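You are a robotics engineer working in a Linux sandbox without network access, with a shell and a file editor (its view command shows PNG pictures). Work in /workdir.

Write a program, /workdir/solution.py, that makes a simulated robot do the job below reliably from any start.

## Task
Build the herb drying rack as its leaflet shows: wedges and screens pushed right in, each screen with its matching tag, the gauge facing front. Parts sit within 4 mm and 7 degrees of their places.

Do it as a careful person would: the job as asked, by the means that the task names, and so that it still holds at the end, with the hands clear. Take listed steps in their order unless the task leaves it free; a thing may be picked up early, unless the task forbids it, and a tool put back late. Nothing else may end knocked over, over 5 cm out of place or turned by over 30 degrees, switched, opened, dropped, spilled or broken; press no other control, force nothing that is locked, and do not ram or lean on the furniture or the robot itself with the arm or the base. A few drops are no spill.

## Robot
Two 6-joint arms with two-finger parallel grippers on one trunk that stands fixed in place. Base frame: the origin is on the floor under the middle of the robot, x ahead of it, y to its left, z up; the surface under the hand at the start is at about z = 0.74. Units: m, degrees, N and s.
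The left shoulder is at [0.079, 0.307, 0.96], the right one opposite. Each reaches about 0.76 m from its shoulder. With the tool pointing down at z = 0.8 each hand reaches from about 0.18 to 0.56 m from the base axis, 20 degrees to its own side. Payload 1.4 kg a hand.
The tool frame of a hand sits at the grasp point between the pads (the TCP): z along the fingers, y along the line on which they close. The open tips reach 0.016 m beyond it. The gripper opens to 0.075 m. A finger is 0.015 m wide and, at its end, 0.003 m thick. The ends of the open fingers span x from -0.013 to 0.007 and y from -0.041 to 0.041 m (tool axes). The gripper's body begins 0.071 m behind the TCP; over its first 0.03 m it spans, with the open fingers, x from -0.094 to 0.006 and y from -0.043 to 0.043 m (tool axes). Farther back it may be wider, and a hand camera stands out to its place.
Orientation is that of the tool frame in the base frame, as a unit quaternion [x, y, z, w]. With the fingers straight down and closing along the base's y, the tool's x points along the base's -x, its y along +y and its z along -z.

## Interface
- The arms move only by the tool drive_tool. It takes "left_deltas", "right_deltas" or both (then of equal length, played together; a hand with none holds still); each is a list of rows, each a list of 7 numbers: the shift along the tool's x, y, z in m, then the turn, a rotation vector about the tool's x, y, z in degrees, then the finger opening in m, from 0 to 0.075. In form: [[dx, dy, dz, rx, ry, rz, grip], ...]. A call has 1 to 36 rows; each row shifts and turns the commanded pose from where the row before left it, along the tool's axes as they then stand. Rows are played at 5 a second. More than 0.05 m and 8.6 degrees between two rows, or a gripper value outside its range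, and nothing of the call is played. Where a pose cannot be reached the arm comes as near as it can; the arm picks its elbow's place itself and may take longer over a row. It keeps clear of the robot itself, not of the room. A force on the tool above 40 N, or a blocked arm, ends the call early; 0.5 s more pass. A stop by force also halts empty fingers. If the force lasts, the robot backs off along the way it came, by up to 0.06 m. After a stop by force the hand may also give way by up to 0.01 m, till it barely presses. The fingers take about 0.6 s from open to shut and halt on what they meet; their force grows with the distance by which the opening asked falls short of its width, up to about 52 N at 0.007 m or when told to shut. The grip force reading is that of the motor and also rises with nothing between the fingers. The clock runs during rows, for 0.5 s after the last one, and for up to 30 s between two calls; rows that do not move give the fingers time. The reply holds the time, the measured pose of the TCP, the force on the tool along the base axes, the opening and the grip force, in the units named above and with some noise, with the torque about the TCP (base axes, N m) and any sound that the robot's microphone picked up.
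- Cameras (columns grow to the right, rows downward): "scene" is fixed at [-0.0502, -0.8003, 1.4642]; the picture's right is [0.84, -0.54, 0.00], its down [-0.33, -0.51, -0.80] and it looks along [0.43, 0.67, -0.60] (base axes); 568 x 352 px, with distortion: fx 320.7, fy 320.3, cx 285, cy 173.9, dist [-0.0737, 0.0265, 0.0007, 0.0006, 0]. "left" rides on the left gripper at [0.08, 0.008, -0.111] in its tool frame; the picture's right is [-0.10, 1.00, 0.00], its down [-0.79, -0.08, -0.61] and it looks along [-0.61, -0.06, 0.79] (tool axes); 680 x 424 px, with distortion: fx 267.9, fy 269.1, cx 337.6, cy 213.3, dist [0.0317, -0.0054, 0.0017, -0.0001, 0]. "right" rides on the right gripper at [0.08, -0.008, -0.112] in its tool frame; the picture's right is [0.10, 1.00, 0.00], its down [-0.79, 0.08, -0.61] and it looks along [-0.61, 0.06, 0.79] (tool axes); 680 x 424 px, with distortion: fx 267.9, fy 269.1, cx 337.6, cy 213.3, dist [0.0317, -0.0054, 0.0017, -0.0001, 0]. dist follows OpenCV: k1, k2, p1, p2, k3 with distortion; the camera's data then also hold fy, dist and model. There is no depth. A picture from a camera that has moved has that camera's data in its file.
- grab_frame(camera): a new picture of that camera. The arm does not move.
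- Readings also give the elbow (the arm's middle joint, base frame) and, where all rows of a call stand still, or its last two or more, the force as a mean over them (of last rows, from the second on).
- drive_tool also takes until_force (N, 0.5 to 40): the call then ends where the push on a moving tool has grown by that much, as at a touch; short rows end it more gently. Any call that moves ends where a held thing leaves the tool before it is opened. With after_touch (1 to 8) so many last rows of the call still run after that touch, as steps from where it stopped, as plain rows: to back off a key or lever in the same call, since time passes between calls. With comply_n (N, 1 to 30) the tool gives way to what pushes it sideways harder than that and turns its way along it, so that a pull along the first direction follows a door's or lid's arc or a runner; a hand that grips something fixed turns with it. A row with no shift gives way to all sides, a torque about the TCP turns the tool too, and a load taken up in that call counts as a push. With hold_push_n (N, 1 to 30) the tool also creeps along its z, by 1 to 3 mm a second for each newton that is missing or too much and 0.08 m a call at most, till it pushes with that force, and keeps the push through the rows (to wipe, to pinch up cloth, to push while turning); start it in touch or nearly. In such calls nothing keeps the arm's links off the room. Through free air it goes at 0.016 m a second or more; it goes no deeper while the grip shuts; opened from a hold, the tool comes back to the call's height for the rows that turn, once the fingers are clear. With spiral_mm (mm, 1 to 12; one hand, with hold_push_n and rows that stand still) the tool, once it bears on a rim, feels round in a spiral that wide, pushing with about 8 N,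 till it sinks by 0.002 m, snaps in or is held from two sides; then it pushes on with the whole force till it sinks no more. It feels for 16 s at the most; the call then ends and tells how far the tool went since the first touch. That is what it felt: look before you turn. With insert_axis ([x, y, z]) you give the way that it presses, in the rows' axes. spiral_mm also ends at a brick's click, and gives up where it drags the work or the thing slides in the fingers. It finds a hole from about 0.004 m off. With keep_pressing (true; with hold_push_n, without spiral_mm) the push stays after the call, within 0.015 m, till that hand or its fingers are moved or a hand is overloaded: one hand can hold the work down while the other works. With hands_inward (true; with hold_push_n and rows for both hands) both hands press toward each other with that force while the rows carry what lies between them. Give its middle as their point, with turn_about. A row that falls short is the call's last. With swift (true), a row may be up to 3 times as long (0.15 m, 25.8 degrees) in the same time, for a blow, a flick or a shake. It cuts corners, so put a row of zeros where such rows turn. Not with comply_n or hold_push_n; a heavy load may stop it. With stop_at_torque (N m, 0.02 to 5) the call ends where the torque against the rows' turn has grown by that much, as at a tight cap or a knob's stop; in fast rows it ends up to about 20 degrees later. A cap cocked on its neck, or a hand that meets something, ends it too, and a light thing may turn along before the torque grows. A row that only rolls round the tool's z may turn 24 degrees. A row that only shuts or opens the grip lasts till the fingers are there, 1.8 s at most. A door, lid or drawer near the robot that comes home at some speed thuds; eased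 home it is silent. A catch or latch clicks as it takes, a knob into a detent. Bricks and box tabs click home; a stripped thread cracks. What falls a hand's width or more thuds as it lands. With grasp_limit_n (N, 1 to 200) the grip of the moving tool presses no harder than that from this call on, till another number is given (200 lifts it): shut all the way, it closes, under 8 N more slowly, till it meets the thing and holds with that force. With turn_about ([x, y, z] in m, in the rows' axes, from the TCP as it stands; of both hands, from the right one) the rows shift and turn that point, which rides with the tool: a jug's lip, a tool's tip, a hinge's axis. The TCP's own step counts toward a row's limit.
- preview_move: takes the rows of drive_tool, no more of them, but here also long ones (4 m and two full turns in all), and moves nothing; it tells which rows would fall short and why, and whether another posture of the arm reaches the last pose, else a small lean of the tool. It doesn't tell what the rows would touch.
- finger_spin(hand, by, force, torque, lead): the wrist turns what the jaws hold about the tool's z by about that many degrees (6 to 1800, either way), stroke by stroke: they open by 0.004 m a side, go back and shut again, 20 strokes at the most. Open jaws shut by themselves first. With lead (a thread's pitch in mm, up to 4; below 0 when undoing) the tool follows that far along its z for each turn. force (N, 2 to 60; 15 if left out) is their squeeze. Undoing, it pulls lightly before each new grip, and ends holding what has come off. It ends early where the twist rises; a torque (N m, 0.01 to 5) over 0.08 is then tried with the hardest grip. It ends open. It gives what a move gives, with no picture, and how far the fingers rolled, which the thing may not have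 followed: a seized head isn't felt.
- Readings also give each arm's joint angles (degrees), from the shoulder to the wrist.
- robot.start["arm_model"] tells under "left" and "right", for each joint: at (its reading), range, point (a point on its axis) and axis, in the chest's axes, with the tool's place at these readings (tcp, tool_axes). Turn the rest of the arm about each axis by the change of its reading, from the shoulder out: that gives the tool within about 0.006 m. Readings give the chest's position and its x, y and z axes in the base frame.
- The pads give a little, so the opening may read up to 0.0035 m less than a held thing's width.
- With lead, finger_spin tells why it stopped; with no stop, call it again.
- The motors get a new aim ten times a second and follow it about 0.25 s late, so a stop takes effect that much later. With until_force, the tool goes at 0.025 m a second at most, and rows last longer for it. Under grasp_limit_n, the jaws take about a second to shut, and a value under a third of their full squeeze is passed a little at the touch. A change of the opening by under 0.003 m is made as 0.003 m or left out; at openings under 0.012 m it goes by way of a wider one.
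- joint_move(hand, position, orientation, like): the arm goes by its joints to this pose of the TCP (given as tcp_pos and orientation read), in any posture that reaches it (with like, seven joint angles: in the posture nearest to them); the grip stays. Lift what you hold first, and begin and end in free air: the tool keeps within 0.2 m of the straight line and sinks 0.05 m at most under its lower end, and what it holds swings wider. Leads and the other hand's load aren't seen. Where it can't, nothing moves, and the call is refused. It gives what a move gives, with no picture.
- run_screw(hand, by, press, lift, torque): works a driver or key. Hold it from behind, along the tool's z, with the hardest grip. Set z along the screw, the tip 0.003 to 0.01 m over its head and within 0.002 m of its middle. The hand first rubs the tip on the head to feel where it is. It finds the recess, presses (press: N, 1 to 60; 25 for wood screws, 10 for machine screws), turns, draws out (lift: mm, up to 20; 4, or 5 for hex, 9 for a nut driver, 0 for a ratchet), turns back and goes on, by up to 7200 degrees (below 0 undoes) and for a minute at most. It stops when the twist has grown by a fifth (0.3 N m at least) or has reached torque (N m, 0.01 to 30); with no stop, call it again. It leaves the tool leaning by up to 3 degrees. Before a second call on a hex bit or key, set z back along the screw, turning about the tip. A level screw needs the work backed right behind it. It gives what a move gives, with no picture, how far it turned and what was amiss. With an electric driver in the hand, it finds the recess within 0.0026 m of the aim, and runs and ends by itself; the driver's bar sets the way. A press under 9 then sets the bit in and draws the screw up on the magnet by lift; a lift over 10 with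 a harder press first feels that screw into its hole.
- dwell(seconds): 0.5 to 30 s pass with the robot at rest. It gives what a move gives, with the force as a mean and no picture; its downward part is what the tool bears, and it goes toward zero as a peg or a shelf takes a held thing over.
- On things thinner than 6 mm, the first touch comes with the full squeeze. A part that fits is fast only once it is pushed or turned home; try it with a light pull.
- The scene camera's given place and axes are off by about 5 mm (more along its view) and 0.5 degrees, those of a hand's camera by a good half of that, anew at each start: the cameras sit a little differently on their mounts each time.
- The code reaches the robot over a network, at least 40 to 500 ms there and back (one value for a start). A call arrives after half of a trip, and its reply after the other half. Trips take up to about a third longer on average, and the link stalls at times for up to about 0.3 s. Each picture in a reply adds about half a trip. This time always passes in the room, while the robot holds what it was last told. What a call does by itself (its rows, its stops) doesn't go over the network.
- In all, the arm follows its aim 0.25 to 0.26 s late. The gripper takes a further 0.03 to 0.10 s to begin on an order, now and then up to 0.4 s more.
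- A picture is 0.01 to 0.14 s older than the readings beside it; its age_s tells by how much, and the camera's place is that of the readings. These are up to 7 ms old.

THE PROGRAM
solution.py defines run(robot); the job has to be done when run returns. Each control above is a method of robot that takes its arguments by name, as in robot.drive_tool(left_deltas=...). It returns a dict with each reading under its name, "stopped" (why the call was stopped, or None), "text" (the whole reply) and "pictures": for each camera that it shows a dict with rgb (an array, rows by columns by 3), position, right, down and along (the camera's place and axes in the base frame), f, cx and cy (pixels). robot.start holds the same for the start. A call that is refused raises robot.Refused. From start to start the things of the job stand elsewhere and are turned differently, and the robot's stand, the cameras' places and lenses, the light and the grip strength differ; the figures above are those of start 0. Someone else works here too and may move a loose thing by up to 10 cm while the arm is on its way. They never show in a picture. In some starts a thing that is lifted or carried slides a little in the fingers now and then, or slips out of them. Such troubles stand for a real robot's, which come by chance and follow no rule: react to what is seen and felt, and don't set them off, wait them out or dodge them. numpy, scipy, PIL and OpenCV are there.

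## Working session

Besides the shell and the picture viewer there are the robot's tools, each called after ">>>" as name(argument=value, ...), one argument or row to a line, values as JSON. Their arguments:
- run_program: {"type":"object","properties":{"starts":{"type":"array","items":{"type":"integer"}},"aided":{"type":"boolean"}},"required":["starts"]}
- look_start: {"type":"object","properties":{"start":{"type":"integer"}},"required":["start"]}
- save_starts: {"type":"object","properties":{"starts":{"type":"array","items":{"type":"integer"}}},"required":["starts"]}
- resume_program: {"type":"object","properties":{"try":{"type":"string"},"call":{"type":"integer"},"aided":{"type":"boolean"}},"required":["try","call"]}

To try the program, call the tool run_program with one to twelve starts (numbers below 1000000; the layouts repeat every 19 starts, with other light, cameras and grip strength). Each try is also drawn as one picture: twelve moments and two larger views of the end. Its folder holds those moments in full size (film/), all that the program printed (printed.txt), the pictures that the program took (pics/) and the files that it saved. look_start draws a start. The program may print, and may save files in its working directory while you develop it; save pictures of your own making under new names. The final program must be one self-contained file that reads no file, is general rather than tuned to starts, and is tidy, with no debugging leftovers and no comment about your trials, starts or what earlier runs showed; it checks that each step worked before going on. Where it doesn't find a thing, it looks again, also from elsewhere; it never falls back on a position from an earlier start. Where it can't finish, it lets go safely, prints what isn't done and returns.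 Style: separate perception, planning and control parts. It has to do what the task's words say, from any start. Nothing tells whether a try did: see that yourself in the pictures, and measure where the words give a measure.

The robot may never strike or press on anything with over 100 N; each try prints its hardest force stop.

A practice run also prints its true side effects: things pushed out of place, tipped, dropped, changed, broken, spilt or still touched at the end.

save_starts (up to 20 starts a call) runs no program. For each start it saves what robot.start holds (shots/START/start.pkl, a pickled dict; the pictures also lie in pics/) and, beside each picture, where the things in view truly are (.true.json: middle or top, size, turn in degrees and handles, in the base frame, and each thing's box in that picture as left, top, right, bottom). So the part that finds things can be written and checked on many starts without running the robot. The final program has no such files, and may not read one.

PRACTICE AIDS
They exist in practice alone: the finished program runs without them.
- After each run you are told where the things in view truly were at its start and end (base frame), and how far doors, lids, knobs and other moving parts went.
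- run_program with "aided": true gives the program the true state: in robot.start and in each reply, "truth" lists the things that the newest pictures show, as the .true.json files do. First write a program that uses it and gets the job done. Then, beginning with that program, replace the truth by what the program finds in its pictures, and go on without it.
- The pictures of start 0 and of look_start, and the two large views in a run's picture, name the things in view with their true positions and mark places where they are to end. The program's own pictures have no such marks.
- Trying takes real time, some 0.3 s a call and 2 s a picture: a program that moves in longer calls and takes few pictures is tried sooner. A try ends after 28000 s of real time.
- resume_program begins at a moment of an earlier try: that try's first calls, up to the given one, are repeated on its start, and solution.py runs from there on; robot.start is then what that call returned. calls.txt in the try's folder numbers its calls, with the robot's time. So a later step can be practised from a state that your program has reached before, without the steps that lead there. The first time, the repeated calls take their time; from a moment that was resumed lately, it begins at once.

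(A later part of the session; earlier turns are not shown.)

```bash
cd /workdir; cat src/70_scout.py; cat src/54_views.py
```

```text
# ==================================================================================================
# Task: looking round
# ==================================================================================================

# Poses for the first pictures, in the robot's frame: y of the left and of the right hand, and pitch.
LOOKOUTS = ((0.14, -0.2, 12), (0.05, -0.28, 20), (0.22, -0.1, 11), (0.1, -0.24, 28))
SCAN_HEIGHT = 110 * MM
CLOSE_HEIGHT = 80 * MM


class Scout:
    """Moves the hand cameras to find things and to measure them."""

    def __init__(self, rig):
        self.rig, self.world = rig, rig.world

    def look(self, arm):
        picture = self.rig.picture(arm)
        self.world.fuse(picture)
        return picture

    def sees(self, arm, part, least_extent=0):
        picture = self.look(arm)
        return picture.matched and picture.fits[part].score > LIKELY_THERE and picture.fits[part].extent > least_extent

    def take_view(self, spaces, foci, distances, worth, lowest=0.0, shunned=()):
        """Moves a camera to the best view that can be reached, and returns its arm."""
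        for _ in range(3):
            for arm, joints in ranked_views(self.world, spaces, foci, distances, worth, lowest, shunned)[:3]:
                if self.rig.try_travel(arm, joints):
                    return arm
            distances, shunned = (distances[0], 1.3 * distances[1]), shunned[1:]
        raise Setback("there is no place to look from")

    def both_spaces(self):
        return {arm: Space(self.world, arm) for arm in self.world.arms if self.world.load_of(arm) is None}

    def find_board(self):
        """Looks at the board from high up, till both cameras agree with one place for it."""
        world, first_belief = self.world, self.world.estimate.belief()
        for *sideways, pitch in LOOKOUTS:
            world.estimate.restore(first_belief)
            goals = [solve_joints(invert(ARM_ROOTS[arm.side]) @ aimed_tool((0.3, y, 1.05), 0.0, pitch * DEG))
                     for arm, y in zip(world.arms, sideways)]
            for arm, goal in [*zip(world.arms, goals)] * 2:
                if length(goal - arm.joints) > 3 * DEG:
                    self.rig.try_travel(arm, goal)
            pictures = [self.look(arm) for arm in world.arms]
            if all(p.matched and p.fits[world.board].edges > 0.5 and p.fits[world.base].edges > 0.4 for p in pictures):
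                return pictures
        raise Setback("the work board was not found")

    def scan(self, near=None, reach=0.15):
        """Pictures that together show the work area, or the reach around a point, from above."""
        world = self.world
        grid = area_grid(20 * MM)
        points = np.column_stack([grid, Ground(world, None, 0.0 if near is None else near[2]).under(grid) + 5 * MM])
        needs = np.where(near_board(world, grid), 1.0, 0.3) if near is None else np.maximum(1 - length(grid - near[:2]) / reach, 0)
        whole, pictures = needs.sum(), []
        while len(pictures) < 2 or (len(pictures) < 9 and needs.sum() > 0.25 * whole):
            foci = points[world.rng.choice(len(points), 200, p=needs ** 2 / (needs ** 2).sum())]
            arm = self.take_view(self.both_spaces(), foci, (0.26, 0.36), covering_worth(points, needs), SCAN_HEIGHT)
            pictures.append(self.look(arm))
            needs = needs * (1 - 0.8 * sharpness(Sight(world, arm), arm.camera.pose, points))
        return [picture for picture in pictures if picture.matched]

    def view_of(self, part, shunned=(), arms=None):
        """Moves a camera to where it can best measure a part that lies somewhere; returns its arm."""
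        world = self.world
        question = point_rows(transform(part.pose, box_corners(part.shape.bounds))) @ part.jacobian(world.estimate.size)
        worth = measuring_worth(world, [part, world.board, world.base], question)
        spaces = {arm: space for arm, space in self.both_spaces().items() if arms is None or arm in arms}
        return self.take_view(spaces, part.centre, np.array([0.15, 0.2]) + part.shape.radius / 2, worth, CLOSE_HEIGHT, shunned)

    def examine(self, part, pose, pictures):
        """Looks closely where a part is supposed to lie, and takes it as known if it is seen there."""
        close = []
        while len(close) < 4:
            self.world.estimate.reset(part, None, pose, LYING_ASKEW)
            part.known = True
            arm = self.view_of(part, [picture.pose[:3, 3] for picture in close])
            part.known = False
            close.append(self.look(arm))
            fit = best_place(self.world, part, close, pictures, part.centre)
            pose, enough = part.pose, len(close) >= 1 + part.shape.small
            if fit.edges < HARDLY_THERE or (enough and fit.score > SURELY_THERE):
                break
        part.known = fit.edges > HARDLY_THERE and fit.score > LIKELY_THERE
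        return part.known

    def find(self, part, pictures, near=None, reach=0.15):
        """Tries the likeliest places for a part that some pictures suggest."""
        part.known = False
        centres = [near] if near is None or near[2] < 50 * MM else [near, near * (1, 1, 0)]
        places = [place for centre in centres if pictures for place in lying_places(self.world, part, pictures, centre, reach)]
        places.sort(key=lambda place: -place[1])
        return any(self.examine(part, pose, pictures) for pose, _, _ in distinct_places(places, 2, 50 * MM))

    def search(self, part):
        """Looks for a part that isn't where it was thought to be, in ever wider circles."""
        near = part.lost_at
        for arm in self.world.arms:
            self.rig.rise(arm)
        self.world.searching = True
        try:
            for reach in (0.13, 0.25, None, None) if near is not None else (None, None, None):
                centre = near if reach else None
                if self.find(part, self.scan(centre, reach), centre, reach):
                    return
        finally:
            self.world.searching = False
        raise Setback(f"the {part.name} was not found")

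    def inspect(self, part, most_views=3, shunned=()):
        """Measures how a part lies in its seat; returns whether it was seen there."""
        world, eyes, holders = self.world, list(shunned), self.world.holders_of(part.seat)
        for _ in range(most_views):
            rows = point_rows(transform(part.pose, box_corners(part.shape.bounds)))
            worth = measuring_worth(world, {part, *holders, world.base}, rows @ world.estimate.relative_jacobian(part, holders[0]))
            arm = self.take_view(self.both_spaces(), part.centre, np.array([0.14, 0.2]) + part.shape.radius / 2, worth, shunned=eyes)
            if self.sees(arm, part):
                return True
            eyes.append(arm.camera.pose[:3, 3])
        return False

    def survey(self):
        """Finds the board and as many of the parts as show up."""
        world = self.world
        pictures = self.find_board()
        for name, poses in HOLDER_POSES.items():
            parts = [part for part in world.parts if part.name == name]
            for part, pose in zip(parts, poses) if len(parts) == len(poses) else ():
                world.estimate.reset(part, None, pose, IN_HOLDER)
                part.known = True
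        pictures += self.scan()
        for _ in range(3):
            missing = [part for part in world.parts if not part.known]
            missing.sort(key=lambda part: -np.prod(np.ptp(part.shape.corners, axis=0)))
            if all([self.find(part, pictures) for part in missing]):
                break
            pictures = self.scan()
        world.searching = False


# ==================================================================================================
# Planning: where to take pictures from
# ==================================================================================================

VIEW_ROOM = 4 * DEG
VIEW_CLEARANCE = 18 * MM
VIEWS_COMPARED = 24
AMPLE_EXTENT = 250          # pixels of edges by which a thing is known for sure


def point_rows(points):
    """How points shift with a twist about the origin: three rows for each point."""
    return np.vstack([np.hstack([np.eye(3), np.cross(np.eye(3), point).T]) for point in points])


def view_postures(world, arm, space, foci, distances, lowest, shunned):
    """Random free postures whose camera has one of the foci in view, from none of the shunned directions."""
    rng, count = world.rng, 1500
    focus = foci[rng.integers(len(foci), size=count)]
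    outward = focus - arm.parent.pose[:3, 3]
    tools = aimed_tool(np.zeros(3), np.arctan2(outward[:, 1], outward[:, 0]) + rng.normal(0, 50 * DEG, count),
                       rng.uniform(-25, 95, count) * DEG, rng.normal(0, 40 * DEG, count))
    rays = unit(world.lenses[arm].rays(rng.uniform((190, 60), (490, 200), (count, 2))))
    in_tool = transform(arm.camera.value, rays * rng.uniform(*distances, (count, 1)))
    tools[:, :3, 3] = focus - (tools[:, :3, :3] @ in_tool[..., None])[..., 0]
    joints, eyes = arm.joints_for(tools), place_of(tools, arm.camera.value[:3, 3])
    good = (joint_room(joints) > VIEW_ROOM) & (np.minimum(tools[:, 2, 3], eyes[:, 2]) > lowest)
    for eye in shunned:
        good &= (unit(eyes - focus) * unit(eye - focus)).sum(1) < np.cos(25 * DEG)
    joints = joints[good][:12 * VIEWS_COMPARED]
    return joints[space.clearance(joints, arm.opening) > VIEW_CLEARANCE][:VIEWS_COMPARED] if len(joints) else joints


def ranked_views(world, spaces, foci, distances, worth, lowest=0.0, shunned=()):
    """Pairs of an arm and its joints, the most worthwhile first; `spaces` has the room of each arm
    that may move, and worth(arm, sight) rates an arm as it stands."""
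    views = []
    for arm, space in spaces.items():
        sight, present = Sight(world, arm), arm.joints
        for joints in view_postures(world, arm, space, np.reshape(foci, (-1, 3)), distances, lowest, shunned):
            arm.joints = joints
            views.append((worth(arm, sight) * np.exp(-0.25 * length((joints - present) * JOINT_LEVERS)), arm, joints))
            arm.joints = present
    return [(arm, joints) for value, arm, joints in sorted(views, key=lambda view: -view[0]) if value > 0]


def measuring_worth(world, bodies, question):
    """Rates a view by how much it would sharpen some quantities, given as rows over the unknowns."""
    estimate = world.estimate
    before = np.trace(question @ estimate.covariance @ question.T)

    def worth(arm, sight):
        camera, information = arm.camera.pose, np.zeros((estimate.size, estimate.size))
        for body in bodies:
            few = body.shape.sketch[0][0]
            edges = sight.visible(camera, body, few).moved(body.pose)
            if len(edges) >= 8:
                _, _, rows, across, along = edge_geometry(sight.lens, camera, edges)
                share = len(body.shape.edges) / len(few)
                weights = edge_weights(0.3 * share, edges.labels, across, along * body.shape.spacing)
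                weights *= min(share * along.sum() * body.shape.spacing / AMPLE_EXTENT, 1) ** 3
                jacobian = estimate.relative_jacobian(body, arm.camera)
                information += jacobian.T @ (edge_information(sight.lens, camera, edges, rows, weights) @ rows) @ jacobian
        return np.log(before / np.trace(question @ estimate.narrowed(information) @ question.T))

    return worth


def sharpness(sight, camera, points):
    """From 0 to 1, how well a camera shows small things at points on the ground."""
    offsets = camera[:3, 3] - points
    return sight.sees(camera, points) * np.minimum(0.3 / length(offsets), 1) ** 2 * np.clip(1.5 * unit(offsets)[:, 2], 0, 1)


def covering_worth(points, needs):
    """Rates a view by how much it shows of ground that needs looking at."""
    return lambda arm, sight: needs @ sharpness(sight, arm.camera.pose, points)
```

```bash
cd /workdir; cat src/52_grips.py
```

```text
# ==================================================================================================
# Planning: grips, and the way of a part to its seat
# ==================================================================================================

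SPARE_OPENING = 10 * MM     # by how much the fingers are wider than a part when they pass it
APPROACH = 24 * MM          # the straight last stretch of a hand's way to a grip
LIFT = 26 * MM
HOVER = 7 * MM              # how far from the mouth of its seat a part is brought
PAD_POINTS = np.array([(x, 0, z) for z in range(-8, 16, 2) for x in range(6, min(z, 15) - 19, -2)]) * MM
LEAST_ROOM, GOOD_ROOM = 2.5 * DEG, 12 * DEG
LEAST_GAP, GOOD_GAP = 0.7 * MM, 6 * MM
FAILURE_COST, REGRIP_COST, HANDOVER_COST, CLASH_COST = 0.5, 1.0, 1.6, 100.0
MISTRUST = 0.04
HANDS_APART = 20 * MM
FIRM_HOLD, WEAK_HOLD = 12, 2        # pad points on a part
NO_POSTURES = np.zeros((0, 6))


@dataclass
class Grips:
    """One grip or many: the tool's pose in the part's axes, the width held, the length of the straight
    approach, a cost, and the index of the arm."""
    tool: np.ndarray
    width: np.ndarray
    approach: np.ndarray
    cost: np.ndarray
    arm: np.ndarray

    def __len__(self):
        return len(self.cost)

    def __getitem__(self, chosen):
        return Grips(*(values[chosen] for values in vars(self).values()))

    @staticmethod
    def joined(groups):
        return Grips(*map(np.concatenate, zip(*(vars(group).values() for group in groups))))


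def pad_cover(shape, tool, width):
    """How many pad points of the finger with fewer lie on a shape."""
    return min((box_distance(transform(tool, PAD_POINTS + side * (width / 2 - 1.5 * MM) * Y), shape.boxes).min(1) < 0).sum()
               for side in (1, -1))


def pinch_grips(shape, pinch):
    """The grips on a pair of faces in which the hand is clear of the rest of the shape."""
    width, spots, solids = pinch.width * MM, np.array(pinch.spots, float), Solids([(np.eye(4), shape.boxes)])
    facing = np.array([make_pose(rotation=aligning(Y, side * pinch.normal)) for side in (1, -1)])
    turned = facing[:, None] @ turn(Y, np.arange(0, 360, 5) * DEG)
    tools = (make_pose(spots[:, :3] * MM)[:, None, None, None] @ turned[:, :, None] @ make_pose(-PAD_SPOTS)).reshape(-1, 4, 4)
    count = len(tools)
    grips = Grips(tools, np.full(count, width), np.full(count, APPROACH), np.repeat(spots[:, 3], count // len(spots)), np.zeros(count, int))

    def clear(opening, back, gap):
        points, radii = hand_spheres(opening)
        tools = grips.tool @ make_pose(np.multiply.outer(back, -Z))
        return np.concatenate([solids.clearance(transform(batch, points), radii, 2 * gap) > gap for batch in batches(tools)])

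    for spare, back in ((4 * MM, 0), (SPARE_OPENING, 0), (SPARE_OPENING, APPROACH)):
        grips = grips[clear(width + spare, back, 1 * MM)]
    for _ in range(5):
        grips.approach += 15 * MM * ~clear(0.0, grips.approach, 7 * MM)
    covers = np.array([pad_cover(shape, tool, width) for tool in grips.tool])
    grips.cost += FIRM_HOLD / np.maximum(covers, 1) + grips.approach
    return grips[covers >= (WEAK_HOLD + 2 if pinch.by_tips else FIRM_HOLD)]


def present_grip(part):
    """A held part's grip as it has turned out, and how many pad points it has on the part."""
    grip = part.grip
    in_plane = pose_twist(invert(grip.tool @ PAD) @ invert(part.value) @ PAD) * (1, 0, 1, 0, 1, 0)
    cover = pad_cover(part.shape, grip.tool @ PAD @ twist_pose(in_plane) @ invert(PAD), grip.width)
    return replace(grip, tool=invert(part.value), cost=FIRM_HOLD / max(cover, 1)), cover


@cache
def kind_grips(kind):
    """All grips on a kind of part, for each of the arms."""
    grips = Grips.joined([pinch_grips(kind.shape, pinch) for pinch in kind.pinches])
    return Grips.joined([grips, replace(grips, arm=grips.arm + 1)])


@dataclass(eq=False)
class Station:
    """A pose in which a part is taken or let go, the shift from there to free air, and the level of
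    the ground.  At a seat, `short` is how far the part then still has to be pushed, and `attitude` how
    it is turned from the seat's axes; in the air, it goes from hand to hand."""
    pose: np.ndarray
    out: np.ndarray
    cost: float = 0.0
    floor: float = TABLE_LEVEL
    seat: Seat = None
    short: float = 0.0
    attitude: np.ndarray = None
    in_air: bool = False

    def tool_poses(self, grips):
        """For each grip, the tool's poses from the approach with open fingers to free air with the part."""
        there, back = self.pose @ grips.tool, np.multiply.outer(grips.approach, -Z)
        return np.stack([there @ make_pose(back), there @ make_pose(back / 2), there,
                         shifted(there, self.out / 3), shifted(there, self.out)], -3)


@dataclass
class Transfer:
    """One move of a part in one grip; `cost` counts the onward moves to its seat as well."""
    arm: Arm
    grip: Grips
    source: Station
    target: Station
    cost: float
    onward: object = None


def seat_pose(world, seat):
    """Where a seat is, going by the parts that hold it."""
    if not seat.holders:
        return world.base.pose @ seat.nominal
    poses = [holder.part.pose @ invert(holder.nominal) @ seat.nominal for holder in seat.holders]
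    if len(poses) == 1:
        return poses[0]
    right, left = (place_of(pose, side * FRAME_OFFSET * MM * Y) for pose, side in zip(poses, (-1, 1)))
    rotation = blend(*poses, [0.5])[0, :3, :3]
    return make_pose((left + right) / 2, aligning(rotation[:, 1], unit(left - right)) @ rotation)


def sway_at(world, seat):
    """How far the leaning of the rack has shifted a seat."""
    return (seat_pose(world, seat) - world.base.pose @ seat.nominal)[:3, 3]


def misfit(world, part):
    """How far a part sticks out of its seat, and by what distance and angle it is off in all."""
    home, centre = seat_pose(world, part.seat), make_pose(part.shape.centre)
    return (place_of(home, part.shape.centre) - part.centre) @ home[:3, :3] @ part.kind.way, *gap_between(home @ centre, part.pose @ centre)


def assume_seated(world, part, seat, short, doubt):
    """Takes a part to be in a seat, and to stick out of it by about some distance."""
    part.seat, seat.part, holder, way = seat, part, world.holders_of(seat)[0], part.kind.way
    play = spread(0.6 + np.abs(way) * doubt / MM, 1 + doubt / MM if part.shape.small else 0.35)
    world.estimate.reset(part, holder, invert(holder.pose) @ seat_pose(world, seat) @ make_pose(-short * way), play)


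def seat_stations(world, seat):
    kind, pose = seat.kind, seat_pose(world, seat)
    return [Station(pose @ make_pose(kind.offset(short)) @ turn(Y, lean) @ symmetry,
                    pose[:3, :3] @ (kind.offset(kind.depth + HOVER) - kind.offset(short)),
                    0.4 * (short > 0) + 0.4 * (lean != 0), seat=seat, short=short, attitude=turn(Y, lean) @ symmetry)
            for short in kind.shortfalls for lean in kind.leans for symmetry in kind.symmetries]


def resting_stations(world, part, count=260):
    """Free places on the board, and ways to lie there, for a part that has to be gripped anew."""
    shape, ground, rng, tries = part.shape, Ground(world, part), world.rng, 20 * count
    ways = [(pose, steady) for pose, steady in shape.rests if pose[2, 2] > 0.99 or not part.kind.level]
    picks = rng.integers(len(ways), size=tries)
    rests, steadiness = (np.array(column)[picks] for column in zip(*ways))
    places = rng.uniform(-1, 1, (tries, 3)) * (world.board.shape.bounds[0, 3:] - 20 * MM) * (1, 1, 0)
    poses = make_pose(places) @ turn(Z, rng.uniform(-np.pi, np.pi, tries)) @ rests
    outline = shape.probes + (25 if shape.small else 8) * MM * unit(shape.probes - shape.centre)
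    footing = shape.mass_centre + 0.6 * (shape.corners - shape.mass_centre) + 10 * MM * unit(shape.corners - shape.mass_centre)
    free = (ground.under(transform(poses, outline)).max(1) < 1 * MM) & (ground.under(transform(poses, footing)).min(1) > -1 * MM)
    return [Station(pose, LIFT * Z, REGRIP_COST + (8 * DEG / steady) ** 2, 0.0)
            for pose, steady in zip(poses[free][:count], steadiness[free])]


def handover_stations(world, part, solids, count=200):
    """Poses in free air, between the arms, for a part to change hands in."""
    rng, shape = world.rng, part.shape
    turns = turn(Z, rng.uniform(-np.pi, np.pi, 3 * count))
    if not (part.kind.level and part.pose[2, 2] > 0.7):
        turns = turns @ turn(X, np.arccos(rng.uniform(-1, 1, 3 * count))) @ turns[::-1]
    places = rng.uniform((0.3, -0.12, 0.88), (0.5, 0.12, 1.1), (3 * count, 3))
    poses = world.robot.pose @ make_pose(places) @ turns @ make_pose(-shape.centre)
    free = solids.clearance(transform(poses, shape.probes), np.zeros(len(shape.probes))) > 0.9 * AMPLE
    return [Station(pose, 0 * Z, HANDOVER_COST, in_air=True) for pose in poses[free][:count]]


def shortfall_cost(value, least, good):
    return np.where(value > least, 0.6 * np.clip((good - value) / (good - least), 0, 1) ** 2, np.inf)


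def reach_costs(world, station, grips):
    """How awkward each grip is at a station, going by the joints, the ground and the robot's stand alone."""
    costs = np.full(len(grips), np.inf)
    heights = station.pose[2] @ grips.tool
    lowest = (heights[:, :3] @ HAND_OUTLINE.T).min(1) + heights[:, 3] - np.abs(heights[:, 1]) * grips.width / 2
    cameras = transform(invert(world.robot.pose) @ station.pose, place_of(grips.tool, CAMERA_SPHERE[:3]))
    free = (lowest > station.floor + LEAST_GAP) & (box_distance(cameras, STAND).min(1) > CAMERA_SPHERE[3])
    for index, arm in enumerate(world.arms):
        chosen = (grips.arm == index) & free
        joints = solve_joints(invert(arm.parent.pose) @ station.tool_poses(grips[chosen])[:, ::2])
        costs[chosen] = shortfall_cost(joint_room(joints - arm.errors(arm.joints)).min(1), LEAST_ROOM, GOOD_ROOM)
    return costs


def gap_costs(spaces, station, grips):
    """How tight each grip is at a station; `spaces` has each arm's room without the part."""
    costs = np.zeros(len(grips))
    for index, width in set(zip(grips.arm, grips.width)):
        chosen, space = (grips.arm == index) & (grips.width == width), spaces[index]
        joints = space.arm.joints_for(station.tool_poses(grips[chosen]))
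        gaps = np.hstack([space.clearance(rows.reshape(-1, 6), opening, limit=GOOD_GAP).reshape(len(rows), -1)
                          for rows, opening in ((joints[:, :3], width + SPARE_OPENING), (joints[:, 3:], width))])
        costs[chosen] = shortfall_cost(gaps.min(1), LEAST_GAP, GOOD_GAP)
    return costs


def workable(world, part, station):
    """Whether a held part can be brought to a station as it sits in the fingers."""
    arm, (grip, cover) = part.parent, present_grip(part)
    joints, space = arm.joints_for(station.tool_poses(grip)), Space(world, arm, {part: None}, NO_POSTURES)
    gap = min(space.clearance(joints[:3], grip.width + SPARE_OPENING / 2).min(), space.clearance(joints[3:], grip.width).min())
    return gap > -1 * MM and joint_room(joints).min() > 0 and (cover >= WEAK_HOLD or station.seat is None)


def hand_clashes(grips):
    """For each pair of grips, a prohibitive cost unless two hands can have them at once."""
    centres, radii = transform(grips.tool, HAND_LUMPS[:, :3]), HAND_LUMPS[:, 3]
    gaps = np.array([sphere_gaps(centres, radii, own, radii) for own in centres])
    return CLASH_COST * ((gaps < HANDS_APART) | (grips.arm[:, None] == grips.arm))


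class Chains:
    """The ways of moving a part from the first of some stations to one at a seat, with changes of grip
    at the others.  costs has a row for each station and a column for each grip; clearances are added to
    it only as far as they come to matter, and each check at a station makes its unchecked grips seem dearer."""

    def __init__(self, world, part, stations, grips):
        self.world, self.stations, self.grips = world, stations, grips
        self.spaces = [Space(world, arm, {part: None}, NO_POSTURES) for arm in world.arms]
        self.costs = np.array([reach_costs(world, station, grips) for station in stations])
        self.checked, self.mistrust, self.clashes = np.zeros(self.costs.shape, bool), defaultdict(float), None

    def check(self, station, columns):
        fresh = columns[np.isfinite(self.costs[station, columns]) & ~self.checked[station, columns]]
        self.costs[station, fresh] += gap_costs(self.spaces, self.stations[station], self.grips[fresh]) - self.mistrust[station]
        self.checked[station, fresh] = True
        self.costs[station, ~self.checked[station]] += MISTRUST
        self.mistrust[station] += MISTRUST

    def widen(self, stations):
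        """Adds stations for changing grip, and keeps only a varied choice of the grips."""
        rng = self.world.rng
        chosen = set(rng.choice(len(self.grips), 250))
        for station, costs in enumerate(self.costs):
            some = np.argsort(costs + self.grips.cost + rng.exponential(2, len(costs)))[:400 // len(self.costs) + 250]
            self.check(station, some)
            chosen.update(some[np.isfinite(costs[some])][:120])
        chosen = sorted(chosen)
        self.grips, self.stations = self.grips[chosen], self.stations + stations
        self.costs = np.vstack([self.costs[:, chosen], *(reach_costs(self.world, station, self.grips) for station in stations)])
        self.checked, self.clashes = np.pad(self.checked[:, chosen], ((0, len(stations)), (0, 0))), hand_clashes(self.grips)

    def _changes(self, arrived):
        """From the costs of arriving at each station with each grip: for each grip, the least cost of
        going on with it, and the station and the former grip for that."""
        columns = np.arange(len(self.grips))
        former, totals = np.zeros(arrived.shape, int), np.full(arrived.shape, np.inf)
        for row, station in enumerate(self.stations):
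            givers = np.flatnonzero(arrived[row] < CLASH_COST)
            if row and station.seat is None and len(givers):
                options = arrived[row, givers, None] + (self.clashes[givers] if station.in_air else 0)
                former[row], totals[row] = givers[options.argmin(0)], options.min(0) + self.costs[row]
        rows = totals.argmin(0)
        return totals[rows, columns] + self.grips.cost, (rows, former[rows, columns])

    def _cheapest(self, most_moves):
        """The cheapest moves, each as the indices of its two stations and its grip, and their cost."""
        extra, ends = np.array([[s.cost] for s in self.stations]), np.array([[s.seat is not None] for s in self.stations])
        holding, layers, chain, cost = self.costs[0] + self.grips.cost, [], [], CLASH_COST
        while True:
            arrived = holding + self.costs + extra
            target, grip = np.unravel_index(np.where(ends, arrived, np.inf).argmin(), arrived.shape)
            if ends[target] and arrived[target, grip] < cost:
                chain, cost = [], arrived[target, grip]
                for sources, former in reversed(layers):
                    chain.insert(0, (sources[grip], target, grip))
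                    target, grip = sources[grip], former[grip]
                chain.insert(0, (0, target, grip))
            if len(layers) + 1 == most_moves:
                return chain, cost
            holding, layer = self._changes(arrived)
            layers.append(layer)

    def _arms_clash(self, station, pair):
        spheres = []
        for grip in (self.grips[column] for column in pair):
            arm = self.world.arms[grip.arm]
            centres, radii = coarse_spheres(arm, arm.joints_for(station.tool_poses(grip)[:3]), grip.width + SPARE_OPENING)
            spheres += [centres.reshape(-1, 3), radii.ravel()]
        return sphere_gaps(*spheres) < HANDS_APART

    def _confirm(self, chain):
        """Checks what is still unchecked of a chain and of some like it; returns whether nothing was."""
        confirmed = True
        for source, target, grip in chain:
            pair = [source, target]
            for station in pair if not self.checked[pair, grip].all() else ():
                totals = np.where(self.checked[pair].all(0), np.inf, self.costs[pair].sum(0) + self.grips.cost)
                self.check(station, np.union1d(np.argsort(totals)[:24], grip))
                confirmed = False
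        for (_, station, giver), (_, _, taker) in zip(chain, chain[1:]):
            if self.stations[station].in_air and self._arms_clash(self.stations[station], (giver, taker)):
                self.clashes[giver, taker], confirmed = CLASH_COST, False
                self.costs[station] += 0.02
        return confirmed

    def best(self, most_moves, worst=CLASH_COST):
        """The first transfer of the best chain, or None if there is none below some cost."""
        for _ in range(150):
            chain, cost = self._cheapest(most_moves)
            if cost >= worst:
                break
            if self._confirm(chain):
                transfer = None
                for source, target, column in reversed(chain):
                    grip = self.grips[column]
                    transfer = Transfer(self.world.arms[grip.arm], grip, self.stations[source], self.stations[target], cost, transfer)
                return transfer
        return None


def shunning(grips, failed):
    """The grips, with those made dearer that are like some that have failed."""
    likeness = sum((gap_between(grip.tool, grips.tool)[1] < 12 * DEG) & (grips.arm == grip.arm) for grip in failed)
    return replace(grips, cost=grips.cost + FAILURE_COST * likeness ** 2)


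def plan_transfer(world, part, seat):
    """The next move of a part, held or not, on its best way to a seat, or None."""
    grips = kind_grips(part.kind)
    if part.held:
        grips = Grips.joined([replace(present_grip(part)[0], cost=np.float64(0))[None], grips])
    chains = Chains(world, part, [Station(part.pose, LIFT * Z), *seat_stations(world, seat)], shunning(grips, seat.failed_grips))
    if part.held:
        shunned, chains.grips.cost[0] = chains.grips.cost[0], 0.0
        chains.costs[0], chains.checked[:, 0] = np.inf, True
        chains.costs[:, 0] = [0.0] + [shunned if workable(world, part, station) else np.inf for station in chains.stations[1:]]
    direct = chains.best(1)
    if direct is not None and direct.cost < REGRIP_COST + 0.7:
        return direct
    chains.widen(resting_stations(world, part) + handover_stations(world, part, chains.spaces[0].solids))
    return chains.best(3, direct.cost if direct else CLASH_COST) or direct


def plan_in_seat(world, part, kind, start, end, short=0.0):
    stations = [Station(start, 0 * Z), Station(end, (start - end)[:3, 3], seat=part.seat, short=short, attitude=np.eye(4))]
    return Chains(world, part, stations, shunning(kind_grips(kind), part.seat.failed_grips)).best(1)


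def plan_push(world, part):
    """How a part that sits badly is set straight and, unless that takes a squeeze, pushed home; or None."""
    short = max(misfit(world, part)[0], 0.0) if part.kind.clamp else 0.0
    return plan_in_seat(world, part, part.kind, part.pose, seat_pose(world, part.seat) @ make_pose(-short * part.kind.way), short)


def plan_squeeze(world, part):
    """How a part is squeezed home, so that the rack ends upright; or None."""
    start = seat_pose(world, part.seat) @ make_pose(-misfit(world, part)[0] / 2 * part.kind.way)
    return plan_in_seat(world, part, part.kind.clamp, start, world.base.pose @ part.seat.nominal)


def plan_setting_aside(world, part):
    """A station at which a held part can be let go: a resting place, or else one as low as may be."""
    resting = sorted(resting_stations(world, part), key=lambda station: station.cost)
    raised = (replace(station, pose=shifted(station.pose, height * Z)) for height in np.arange(0, 60, 15) * MM for station in resting)
    return next((station for station in raised if workable(world, part, station)), None)


class Course:
    """The straight way of a held part to a station at its seat, by the estimate as it stands.
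    Distances are counted back from the station."""

    def __init__(self, world, part, station):
        self.world, self.part, self.station, self.seat, kind = world, part, station, station.seat, part.kind
        self.holders = world.holders_of(self.seat)
        self.short, self.mouth = station.short, kind.depth - station.short
        self.tips = np.array(kind.tips) * MM

    @property
    def way(self):
        return seat_pose(self.world, self.seat)[:3, :3] @ self.part.kind.way

    def pose(self, distance):
        return seat_pose(self.world, self.seat) @ make_pose(self.part.kind.offset(distance + self.short)) @ self.station.attitude

    def tool(self, distance):
        return self.pose(distance) @ invert(self.part.value)

    @property
    def sideways(self):
        return abs(self.way[1]) > 0.7

    @property
    def yielding(self):
        """Whether the seat is easily moved by what goes into it."""
        return self.sideways or any(holder.kind.slides for holder in self.seat.holders)

    def give(self):
        """How far the seat may still sway away from a push."""
        return max(LARGEST_SWAY - sway_at(self.world, self.seat) @ self.way, 0.0) * self.sideways

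    def held_tips(self):
        return transform(self.part.value, self.tips)

    def push(self, force):
        return self.held_tips().mean(0), force * self.way

    def remaining(self):
        """How far the hindmost tip still has to go."""
        return ((transform(self.pose(0), self.tips) - transform(self.part.pose, self.tips)) @ self.way).max()

    def astray(self):
        """How far the tips are beside their way."""
        return length((transform(self.pose(self.remaining()), self.tips) - transform(self.part.pose, self.tips)).mean(0))
```

```bash
cd /workdir; cat src/74_handle.py; cat src/60_control.py
```

```text
# ==================================================================================================
# Task: taking, carrying and fitting parts
# ==================================================================================================

FINGERTIPS = np.array([[0, 0, 10]]) * MM
NUDGED = spread((1.2, 1.2, 0.2), (0.2, 0.2, 1.5))
SET_DOWN = spread((2.5, 2.5, 0.2), (0.2, 0.2, 2))
SHAKEN = spread(0.2, 0.15)
SEEKING_FORCE, SEATING_FORCE = 0.8, 3.0     # newtons
SQUEEZES = (5, 8, 11, 15, 19, 24, 30, 38, NO_FORCE_LIMIT)
ENTERED = 3 * MM                            # a part that is this far past the mouth has found its way in
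AT_THE_END = 1.5 * MM
OFF_COURSE = 4.5 * MM


def grip_spread(part):
    return LIGHT_GRIP if part.shape.small else FRESH_GRIP


class Handler:
    """Moves single parts."""

    def __init__(self, scout):
        self.scout, self.rig, self.world = scout, scout.rig, scout.world

    def reach(self, part, transfer):
        """Brings the open fingers round a part."""
        arm, rig, opening = transfer.arm, self.rig, transfer.grip.width + SPARE_OPENING
        postures, in_part = arm.joints_for(transfer.source.tool_poses(transfer.grip)), invert(part.pose) @ transfer.source.pose
        rig.set_fingers(arm, min(rig.orders[arm].opening, opening))
        rig.travel(arm, postures[0], postures)
        rig.set_fingers(arm, opening)
        self.world.estimate.loosen(part, SHAKEN if part.parent else NUDGED, make_pose(part.centre))
        if not self.scout.sees(arm, part) and part.parent is None:
            self.world.lose(part)
            raise Setback(f"the {part.name} isn't where it was")
        tool = part.pose @ in_part @ transfer.grip.tool
        rig.settle(arm, tool @ make_pose(-0.8 * transfer.grip.approach * Z), FINGERTIPS, 1.8 * MM, tool[:3, 2])
        rig.settle(arm, tool, FINGERTIPS, 1 * MM)

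    def grasp(self, part, transfer):
        arm, grip = transfer.arm, transfer.grip
        self.reach(part, transfer)
        self.rig.shut_fingers(arm)
        if not self.holds(arm, grip):
            raise Setback(f"the fingers did not close on the {part.name}")
        error = pose_twist(invert(arm.pose @ PAD) @ part.pose @ grip.tool @ PAD) * (1, 0, 1, 0, 1, 0)
        self.world.estimate.reset(part, arm, PAD @ twist_pose(error) @ invert(grip.tool @ PAD), grip_spread(part), arm.pose @ PAD)
        part.grip = grip

    def take(self, part, transfer):
        self.grasp(part, transfer)
        self.rig.settle(transfer.arm, shifted(transfer.arm.pose, transfer.source.out), FINGERTIPS, 4 * MM)
        self.check_grip(part)

    @staticmethod
    def holds(arm, grip):
        return max(grip.width - 4 * MM, grip.width / 3) < arm.opening < grip.width + 2 * MM

    def check_grip(self, part):
        """Measures how a part sits in the fingers, in which it may have slid; returns whether that was plain to see."""
        if not self.holds(part.parent, part.grip):
            raise Setback(f"the {part.name} is no longer in the hand")
        self.world.estimate.loosen(part, 0.5 * grip_spread(part), part.parent.pose @ PAD)
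        return any(self.scout.sees(part.parent, part, TELLING_EXTENT) for _ in range(2))

    def check_way(self, part, station):
        if not workable(self.world, part, station):
            raise Setback(f"the {part.name} has shifted in the fingers")

    def carry(self, part, station):
        """Brings a held part to the free end of a station; returns the postures to be taken there."""
        self.check_way(part, station)
        postures = part.parent.joints_for(station.tool_poses(present_grip(part)[0]))
        self.rig.travel(part.parent, postures[-1], postures)
        return postures

    def observe(self, course, postures):
        """Has both hands' cameras look at a part's tips and at what they go into."""
        world, part, eyes = self.world, course.part, []
        seen = self.check_grip(part)
        other, tips = world.other_arm(part.parent), transform(part.pose, course.tips)
        for holder in course.holders:
            world.estimate.loosen(holder, SHAKEN, holder.pose)
        world.touch_rack()
        while len(eyes) < 3:
            world.doubt_grip(part, seen)
            question = np.vstack([point_rows(tips) @ world.estimate.relative_jacobian(part, holder) for holder in course.holders])
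            worth = measuring_worth(world, {part, *course.holders, world.base}, question)
            self.scout.take_view({other: Space(world, other, other_joints=postures)}, tips.mean(0), (0.13, 0.22), worth, shunned=eyes)
            if self.scout.sees(other, part):
                return
            eyes.append(other.camera.pose[:3, 3])
        if not seen:
            raise Setback(f"the {part.name} isn't seen in the hand")

    def remaining(self, course):
        """How far a part still has to go; where it may have moved its seat, that takes a look."""
        if course.yielding:
            self.world.touch_rack()
            self.scout.look(self.world.other_arm(course.part.parent))
            if course.astray() > OFF_COURSE and course.part.seat is None:
                self.back_out(course)
                raise Setback(f"the {course.part.name} has missed its seat")
        return course.remaining()

    def seek(self, course, aside):
        """Tries to get a part's tips into the mouth of its seat, aiming a little aside."""
        arm, rig, push = course.part.parent, self.rig, course.push(SEEKING_FORCE)
        aside = aside - (aside @ course.way) * course.way
        for distance, tolerance in ((HOVER, 2 * MM), (2.5 * MM, 0.8 * MM)):
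            rig.settle(arm, shifted(course.tool(course.mouth + distance), aside), course.held_tips(), tolerance, course.way)
        for radius in (0, 2.5 * MM, 5 * MM):
            inside = shifted(course.tool(course.mouth - ENTERED), aside + course.give() * course.way)
            if radius:
                rig.stir(arm, inside, push, radius)
            else:
                rig.glide(arm, inside, push, step=1.5 * MM, rows=6)
            if self.remaining(course) < course.mouth - ENTERED:
                return True
        return False

    def back_out(self, course):
        """Draws a part straight back to where it is clear of its seat."""
        arm, distance = course.part.parent, course.remaining()
        out = (course.pose(course.mouth + HOVER) - course.pose(distance))[:3, 3]
        self.rig.settle(arm, shifted(arm.pose, out), course.held_tips(), 3 * MM)

    def enter(self, course, postures):
        part = course.part
        for doubt in np.array([0, 0.5, 1]) * MM:
            self.observe(course, postures)
            self.check_way(part, course.station)
            if self.seek(course, self.world.rng.normal(0, doubt, 3)):
                return
            self.back_out(course)
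        raise Setback(f"the {part.name} does not go in")

    def advance(self, course):
        """Takes a part that has entered as near to the end of its course as it will go."""
        arm, rig, force = course.part.parent, self.rig, SEEKING_FORCE
        while force < SEATING_FORCE + 3 and course.remaining() > AT_THE_END:
            before, push = course.remaining(), course.push(min(force, SEATING_FORCE))
            distance = max(before - 25 * MM, 0.0)
            rig.glide(arm, course.tool(distance), push, step=3 * MM, rows=3)
            if self.remaining(course) > distance + max(AT_THE_END, (before - distance) / 2):
                force += 1
                rig.stir(arm, course.tool(max(course.remaining() - 5 * MM, 0.0)), push, 3 * MM)
        if not course.short:
            rig.glide(arm, course.tool(0.0), course.push(SEATING_FORCE), rows=4)

    def withdraw(self, arm, opening, distance):
        self.rig.set_fingers(arm, opening)
        self.rig.glide(arm, arm.pose @ make_pose(-distance * Z))
        self.world.touch_rack()

    def leave_in_seat(self, course):
        part, arm, short = course.part, course.part.parent, course.short + course.remaining()
        self.rig.relax(arm)
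        assume_seated(self.world, part, course.seat, max(short, 0.0), 1 * MM)
        self.withdraw(arm, arm.opening + SPARE_OPENING, part.grip.approach)
        self.scout.look(arm)

    def insert(self, part, station):
        postures = self.carry(part, station)
        course = Course(self.world, part, station)
        self.enter(course, postures)
        self.advance(course)
        if course.remaining() > course.mouth / 3:
            self.back_out(course)
            raise Setback(f"the {part.name} is stuck on its way in")
        self.leave_in_seat(course)

    def set_down(self, part, station):
        arm, rig = part.parent, self.rig
        self.carry(part, station)
        self.check_grip(part)
        corners = transform(part.value, part.shape.corners)
        rig.settle(arm, shifted(station.pose, 3 * MM * Z) @ invert(part.value), corners, 1 * MM)
        rig.glide(arm, station.pose @ invert(part.value), (corners.mean(0), -SEEKING_FORCE * Z), rows=4)
        rig.relax(arm)
        self.world.estimate.reset(part, None, shifted(station.pose, (part.pose - station.pose)[:3, 3] * (1, 1, 0)), SET_DOWN)
        self.withdraw(arm, arm.opening + SPARE_OPENING, part.grip.approach)
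        if not self.scout.sees(arm, part):
            self.world.lose(part)

    def hand_over(self, part, onward):
        giver, approach = part.parent, part.grip.approach
        self.carry(part, onward.source)
        self.check_grip(part)
        self.grasp(part, replace(onward, source=replace(onward.source, pose=part.pose)))
        self.rig.relax(giver)
        self.withdraw(giver, giver.opening + SPARE_OPENING, approach)
        self.check_grip(part)

    def move(self, part, transfer):
        """Makes a transfer, and those after it, till the part is let go."""
        if not part.held:
            self.take(part, transfer)
        while transfer.target.in_air:
            transfer = transfer.onward
            self.hand_over(part, transfer)
        (self.insert if transfer.target.seat else self.set_down)(part, transfer.target)

    def push_home(self, part, transfer):
        self.grasp(part, transfer)
        self.scout.look(transfer.arm)
        course = Course(self.world, part, transfer.target)
        self.rig.glide(transfer.arm, course.tool(max(course.remaining(), 0.0)), rows=3)
        self.advance(course)
        self.leave_in_seat(course)

    def squeeze_home(self, part, transfer):
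        """Closes the fingers on a wedge's head and the tenon that it goes through, and keeps the rack
        upright by them.  The force rises slowly, as a sudden one tips the wedge and jams it."""
        arm, rig = transfer.arm, self.rig
        self.reach(part, transfer)
        for force in SQUEEZES:
            rig.shut_fingers(arm, force)
            short = max(arm.opening - WEDGED_WIDTH, 0.0)
            assume_seated(self.world, part, part.seat, short, 1 * MM + short / 4)
            upright = transfer.target.pose @ make_pose(-short / 2 * part.kind.way) @ transfer.grip.tool
            rig.glide(arm, upright, (FINGERTIPS[0], -SEEKING_FORCE * Z))
        rig.shut_fingers(arm, SQUEEZES[1])
        rig.settle(arm, upright, FINGERTIPS, 1 * MM)
        rig.relax(arm)
        self.withdraw(arm, transfer.grip.width, transfer.grip.approach)


# ==================================================================================================
# Control.  The joints act like springs between their commands and their angles, so a load is carried
# and a push is made by commanding the joints ahead of where they are meant to be.
# ==================================================================================================

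JOINT_STIFFNESS = np.array([80, 80, 80, 10, 10, 10])        # newton metres for each radian
LARGEST_TRIM = 11 * MM, 3 * DEG
TRIM_GAINS = (0.8, 0.55, 0.45, 0.4, 0.4, 0.4, 0.4, 0.4)
LARGEST_TRAIL = 20 * MM
NO_FORCE_LIMIT = 200
ROWS_PER_CALL = 36
FASTEST_ROW = 35 * MM
FASTEST_LOADED_ROW = 20 * MM
LARGEST_ROW_TURN = 7 * DEG


class Setback(Exception):
    """A step did not go as planned; it may be tried again."""


def commanded_pose(arm, joints):
    """The pose, in the robot's frame, that is read at these joint angles."""
    return ARM_ROOTS[arm.side] @ tool_pose(joints)


def pushing_lead(arm, joints, point, force):
    """How far commands must be ahead for a point in the tool's axes to push with a force in the board's."""
    links, force = link_poses(joints), force @ arm.parent.pose[:3, :3]
    moment = np.cross(place_of(links[..., 6, :, :], point), force)
    twists = joint_twists(links)
    return (twists[..., :3] @ force + (twists[..., 3:] @ moment[..., None])[..., 0]) / JOINT_STIFFNESS


def limited(trim, joints):
    """A trim of the commands, scaled down if it would move the tool too far."""
    return trim / max(1, *np.divide(gap_between(tool_pose(joints), tool_pose(joints + trim)), LARGEST_TRIM))


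def paced(poses, gaps, fastest):
    """The indices that thin closely spaced poses to rows, which are the shorter the less clearance there is."""
    shifts, angles = gap_between(poses[:-1], poses[1:])
    travelled = np.cumsum(shifts + 0.1 * angles)
    near = np.array([gaps[max(0, i - 8):i + 10].min() for i in range(len(shifts))])
    steps = np.clip(np.minimum(0.8 * near, 6 * MM + 0.6 * np.minimum(travelled, travelled[-1] - travelled)), 4 * MM, fastest)
    indices, filled = [], 0.0
    for index, share in enumerate(np.maximum((shifts + 0.1 * angles) / steps, angles / LARGEST_ROW_TURN)):
        if filled + share > 1 and filled > 0:
            indices.append(index)
            filled = 0.0
        filled += share
    return [*indices, len(poses) - 1]


class Orders:
    """What an arm was last told: the joint angles that it is meant to have, by how much its commands
    are ahead of them, the share of that which makes up for friction, and the opening.  After a stop,
    or after many small rows, the commanded pose is in doubt till it has been set anew."""

    def __init__(self, joints):
        self.opening, self.in_doubt = FULL_OPENING, False
        self.restart(joints)

    def restart(self, joints):
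        self.aim, self.lead, self.trim = joints, np.zeros(6), np.zeros(6)


class Rig:
    """The robot's controls, kept in step with the estimate."""

    def __init__(self, robot, world):
        self.robot, self.world = robot, world
        self.orders = {arm: Orders(arm.joints) for arm in world.arms}
        self.angles = {arm: robot.start[arm.side + "_joint angles"] for arm in world.arms}

    def _take(self, reply):
        for arm in self.world.arms:
            if arm.side + "_tcp_pos" in reply:
                self.world.estimate.arm_moved(arm, read_joints(reply, arm.side))
                arm.opening, self.angles[arm] = max(reply[arm.side + "_grip_width"], 0.0), reply[arm.side + "_joint angles"]

    def drive(self, arm, aims, leads, still=0, **options):
        """Plays rows of joint angles and leads, followed by some rows that stand still."""
        orders = self.orders[arm]
        poses = [commanded_pose(arm, orders.aim + orders.lead)]
        for pose in commanded_pose(arm, aims + leads):
            shift, angle = gap_between(poses[-1], pose)
            count = 1 + int(max(shift / FASTEST_ROW, angle / LARGEST_ROW_TURN) / 1.15)
            poses.extend(blend(poses[-1], pose, np.arange(1, count + 1) / count))
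        poses = np.array(poses + poses[-1:] * still)
        twists = pose_twist(invert(poses[:-1]) @ poses[1:]) / (1, 1, 1, DEG, DEG, DEG)
        rows = [[*twist, orders.opening] for twist in twists.round(6).tolist()]
        for first in range(0, len(rows), ROWS_PER_CALL):
            try:
                reply = self.robot.drive_tool(**{arm.side + "_deltas": rows[first:first + ROWS_PER_CALL]}, **options)
            except self.robot.Refused as refusal:
                reply = {"stopped": f"refused, {refusal}"}
            self._take(reply)
            trouble = reply["stopped"] or ("out of reach" in reply["text"] and "out of reach")
            if trouble:
                for each in self.world.arms:
                    self.orders[each].restart(each.joints)
                    self.orders[each].in_doubt = True
                raise Setback(f"the {arm.side} arm was stopped: {trouble}")
        orders.aim, orders.lead = aims[-1], leads[-1]

    def renew_command(self, arm):
        orders = self.orders[arm]
        pose, orders.in_doubt = commanded_pose(arm, orders.aim + orders.lead), False
        with suppress(self.robot.Refused):
            self._take(self.robot.joint_move(hand=arm.side, position=pose[:3, 3].tolist(), like=list(map(float, self.angles[arm])),
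                                             orientation=Rotation.from_matrix(pose[:3, :3]).as_quat().tolist()))

    def pause(self):
        self._take(self.robot.dwell(seconds=1.0))

    def set_fingers(self, arm, opening):
        orders, opening = self.orders[arm], float(np.clip(opening, 0, FULL_OPENING))
        if abs(opening - orders.opening) > 0.5 * MM:
            orders.opening = opening
            self.drive(arm, orders.aim[None], orders.lead[None], 2)

    def shut_fingers(self, arm, force=NO_FORCE_LIMIT):
        orders = self.orders[arm]
        orders.opening = 0.0
        self.drive(arm, orders.aim[None], orders.lead[None], 4, grasp_limit_n=force)

    def carrying_lead(self, arm, joints):
        part = self.world.load_of(arm)
        if part is None:
            return np.zeros_like(joints)
        return pushing_lead(arm, joints, place_of(part.value, part.shape.mass_centre), part.kind.weight * Z)

    def follow(self, arm, tools, push=None, still=0):
        """Takes the tool through true poses, one for each row.  A push, given as a point in the tool's
        axes and a force, builds up on the way."""
        orders, aims = self.orders[arm], arm.joints_for(tools)
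        if joint_room(aims).min() < min(joint_room(orders.aim), 0) - 2 * DEG:
            raise Setback(f"the {arm.side} arm can't reach that far")
        lead = orders.trim + self.carrying_lead(arm, aims[-1]) + (pushing_lead(arm, aims[-1], *push) if push else 0)
        self.drive(arm, aims, np.linspace(orders.lead, lead, len(aims) + 1)[1:], still)

    def glide(self, arm, tool, push=None, step=4 * MM, rows=1, still=0):
        """Moves the tool straight to a true pose, in at least some number of rows."""
        start = arm.links_at(self.orders[arm].aim)[6]
        shift, angle = gap_between(start, tool)
        count = max(rows, 1 + int(max(shift / step, angle / (LARGEST_ROW_TURN / 2))))
        self.follow(arm, blend(start, tool, np.arange(1, count + 1) / count), push, still)

    def settle(self, arm, tool, points, tolerance, free_way=0 * Z):
        """Goes to a pose, and trims the commands till points that ride with the tool are near their
        places.  Along a free way they need be only a third as near."""
        orders = self.orders[arm]
        self.glide(arm, tool)
        for gain in TRIM_GAINS:
            errors = transform(arm.pose, points) - transform(tool, points)
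            if length(errors - 2 / 3 * np.outer(errors @ free_way, free_way)).max() < tolerance:
                return
            orders.trim = limited(orders.trim + gain * (orders.aim - arm.joints), orders.aim)
            self.glide(arm, tool)
        if length(transform(arm.pose, points) - transform(tool, points)).max() > tolerance + 5 * MM:
            raise Setback(f"the {arm.side} hand doesn't get to its place")

    def stir(self, arm, tool, push, radius):
        """Keeps up a push while the tool circles across it, ever wider and then back to the middle."""
        radii = radius * np.interp(np.arange(36), (0, 29, 35), (0.2, 1, 0))
        angles = np.arange(36) * 40 * DEG + self.world.rng.uniform(0, 2 * np.pi)
        offsets = np.column_stack([np.cos(angles), np.sin(angles), 0 * angles]) @ aligning(Z, unit(push[1])).T
        self.follow(arm, shifted(tool, radii[:, None] * offsets), push)

    def relax(self, arm):
        """Takes the commands back to where the joints are, so that the hand stays put when it lets go."""
        orders = self.orders[arm]
        orders.trim, orders.in_doubt = np.zeros(6), True
        self.drive(arm, np.linspace(orders.aim, arm.joints, 4)[1:], np.linspace(orders.lead, orders.trim, 4)[1:])

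    def try_travel(self, arm, goal):
        """Goes to a posture if there is a free way to it as things stand."""
        path, orders = plan_path(self.world, arm, goal, arm.opening), self.orders[arm]
        if path is not None:
            if orders.in_doubt:
                self.renew_command(arm)
            fastest = FASTEST_LOADED_ROW if self.world.load_of(arm) else FASTEST_ROW
            aims = path[0][paced(tool_pose(path[0]), path[1], fastest)]
            orders.trim = np.zeros(6)
            self.drive(arm, aims, self.carrying_lead(arm, aims), 1)
            if gap_between(tool_pose(arm.joints), tool_pose(goal))[0] > LARGEST_TRAIL:
                orders.restart(arm.joints)
                orders.in_doubt = True
                raise Setback(f"the {arm.side} arm has not arrived")
        return path is not None

    def park(self, arm, postures):
        """Takes an arm out of the way of some postures of the other one."""
        postures = np.vstack([postures, self.world.other_arm(arm).joints])
        if not any(self.try_travel(arm, goal) for goal in parking_postures(self.world, arm, postures)[:4]):
            raise Setback(f"the {arm.side} arm can't make way")

    def rise(self, arm):
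        if arm.pose[2, 3] < 100 * MM:
            self.park(arm, NO_POSTURES)

    def travel(self, arm, goal, later=()):
        """Goes to a posture.  The other arm, if it holds nothing, makes way for it and for postures to
        be taken later."""
        postures, other = np.vstack([goal, *later]), self.world.other_arm(arm)
        idle = self.world.load_of(other) is None
        if (idle and Space(self.world, arm).apart(postures) < TRAVEL_CLEARANCE) or not self.try_travel(arm, goal):
            if idle:
                self.park(other, postures)
            if not self.try_travel(arm, goal):
                raise Setback(f"there is no free way for the {arm.side} arm")

    def picture(self, arm):
        return self.world.picture(arm, self.robot.grab_frame(camera=arm.side)["pictures"][arm.side]["rgb"])
```

```bash
cd /workdir; ./lb 037_start7 | head -70; ls runs/037_start7 | head -50
```

```text
c40 ==== STEP right frame
c40 plan side frame l8 c0.17 (79 337 194|0 -80 -0) > (64 -72 198|-0 -80 0)
c40 plan side frame l8 c2.07 (60 393 190|-0 -30 0) > (23 227 284|-126 -53 68)
c43 ERR side [-3.5 0.4 -0.7] tilt 0/0
c50 ERR side [-4.3 -0.1 0. ] tilt 0/0
c53 ERR side [1. 1.1 6.1] tilt 2/1
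c55 ERR side [0.7 0.5 5.4] tilt 1/1
c57 ERR side [0.8 0.5 5.4] tilt 1/1
c67 stir err [-0.1 -0.1 2.8] rem 3.2/18 side [ 1.2 -0.2 -0.5 1.2 0.2 -0. ]
c69 stir err [ 0.9 -0.1 2.1] rem 2.3/18 side [ 0.2 -0.7 -0.1 0.2 -0.4 -0. ]
c77 SEATED right frame off (-0.7 0.2 -0.3|0.4 0.1 0.5)
c77 ==== STEP left frame
c77 plan side frame l8 c0.14 (80 392 199|-0 -50 0) > (65 71 203|0 -50 0)
c81 ERR side [-5.5 0.1 -1.1] tilt 0/0
c88 ERR side [-6.6 0.4 0.9] tilt 0/0
c90 path right 5s NONE
c105 SEATED left frame off (0.4 -0.1 -0.2|0.2 -0.2 -0.6)
c105 ==== STEP top bar
c105 plan top bar r48 c0.79 (69 -329 18|-0 -50 -0) > (75 18 222|89 -49 0)
c121 ERR top b [3.6 0.2 0.4] tilt 0/0
c142 SEATED top bar off (0.1 0.2 0.1|-0.3 0.1 -0.1)
c142 ==== STEP right wedge
c142 plan wedge r13 c0.70 (-85 -64 24|-71 -25 0) > (69 -42 244|-0 -24 0) short 19
c142 plan wedge None
c153 ERR wedge [ 0.7 -4. -1.6] tilt 2/2
c156 ERR wedge [ 2.6 -0.3 -2.3] tilt 0/1
c175 SEATED right wedge off (-20.0 -0.2 1.2|0.9 -1.0 1.3)
c175 plan squeeze wedge r48 c0.83 (70 -54 246|0 -20 -0) > (70 -65 246|-0 -20 0)
c212 SEATED right wedge off (-1.0 0.2 0.2|-1.1 1.4 -1.2)
c212 ==== STEP left wedge
c212 plan wedge None
c212 !! Setback no way was found to handle the wedge
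c213 plan wedge None
c213 !! Setback no way was found to handle the wedge
c214 plan wedge None
c214 !! Setback no way was found to handle the wedge
c215 plan wedge None
c215 !! Setback no way was found to handle the wedge
c216 plan wedge None
c216 !! Setback no way was found to handle the wedge
c217 plan wedge None
c217 !! Setback no way was found to handle the wedge
c218 plan wedge None
c218 !! Setback no way was found to handle the wedge
c219 plan wedge None
c219 !! Setback no way was found to handle the wedge
c220 plan wedge None
c220 !! Setback no way was found to handle the wedge
c221 plan wedge None
c221 !! Setback no way was found to handle the wedge
c222 plan wedge None
c222 !! Setback no way was found to handle the wedge
c223 plan wedge None
c223 !! Setback no way was found to handle the wedge
c224 plan wedge None
c224 !! Setback no way was found to handle the wedge
c225 plan wedge None
c225 !! Setback no way was found to handle the wedge
c226 plan wedge None
c226 !! Setback no way was found to handle the wedge
c227 plan wedge None
c227 !! Setback no way was found to handle the wedge
c228 plan wedge None
c228 !! Setback no way was found to handle the wedge
c229 plan wedge None
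c229 !! Setback no way was found to handle the wedge
c230 plan wedge None
c230 !! Setback no way was found to handle the wedge
c231 plan wedge None
c231 !! Setback no way was found to handle the wedge
calls.txt
ck_00_c40.pkl
ck_01_c77.pkl
ck_02_c105.pkl
ck_03_c142.pkl
ck_04_c212.pkl
ck_path52_c90.pkl
ck_round_c241.pkl
film
film.png
log.txt
o_001.jpg
o_002.jpg
o_003.jpg
o_004.jpg
o_005.jpg
o_006.jpg
o_007.jpg
o_008.jpg
o_009.jpg
o_010.jpg
o_011.jpg
o_012.jpg
o_013.jpg
o_014.jpg
o_015.jpg
o_016.jpg
o_017.jpg
o_018.jpg
o_019.jpg
o_020.jpg
o_021.jpg
o_022.jpg
o_023.jpg
o_024.jpg
o_025.jpg
o_026.jpg
o_027.jpg
o_028.jpg
o_029.jpg
o_030.jpg
o_031.jpg
o_032.jpg
o_033.jpg
o_034.jpg
o_035.jpg
o_036.jpg
o_037.jpg
o_038.jpg
o_039.jpg
```

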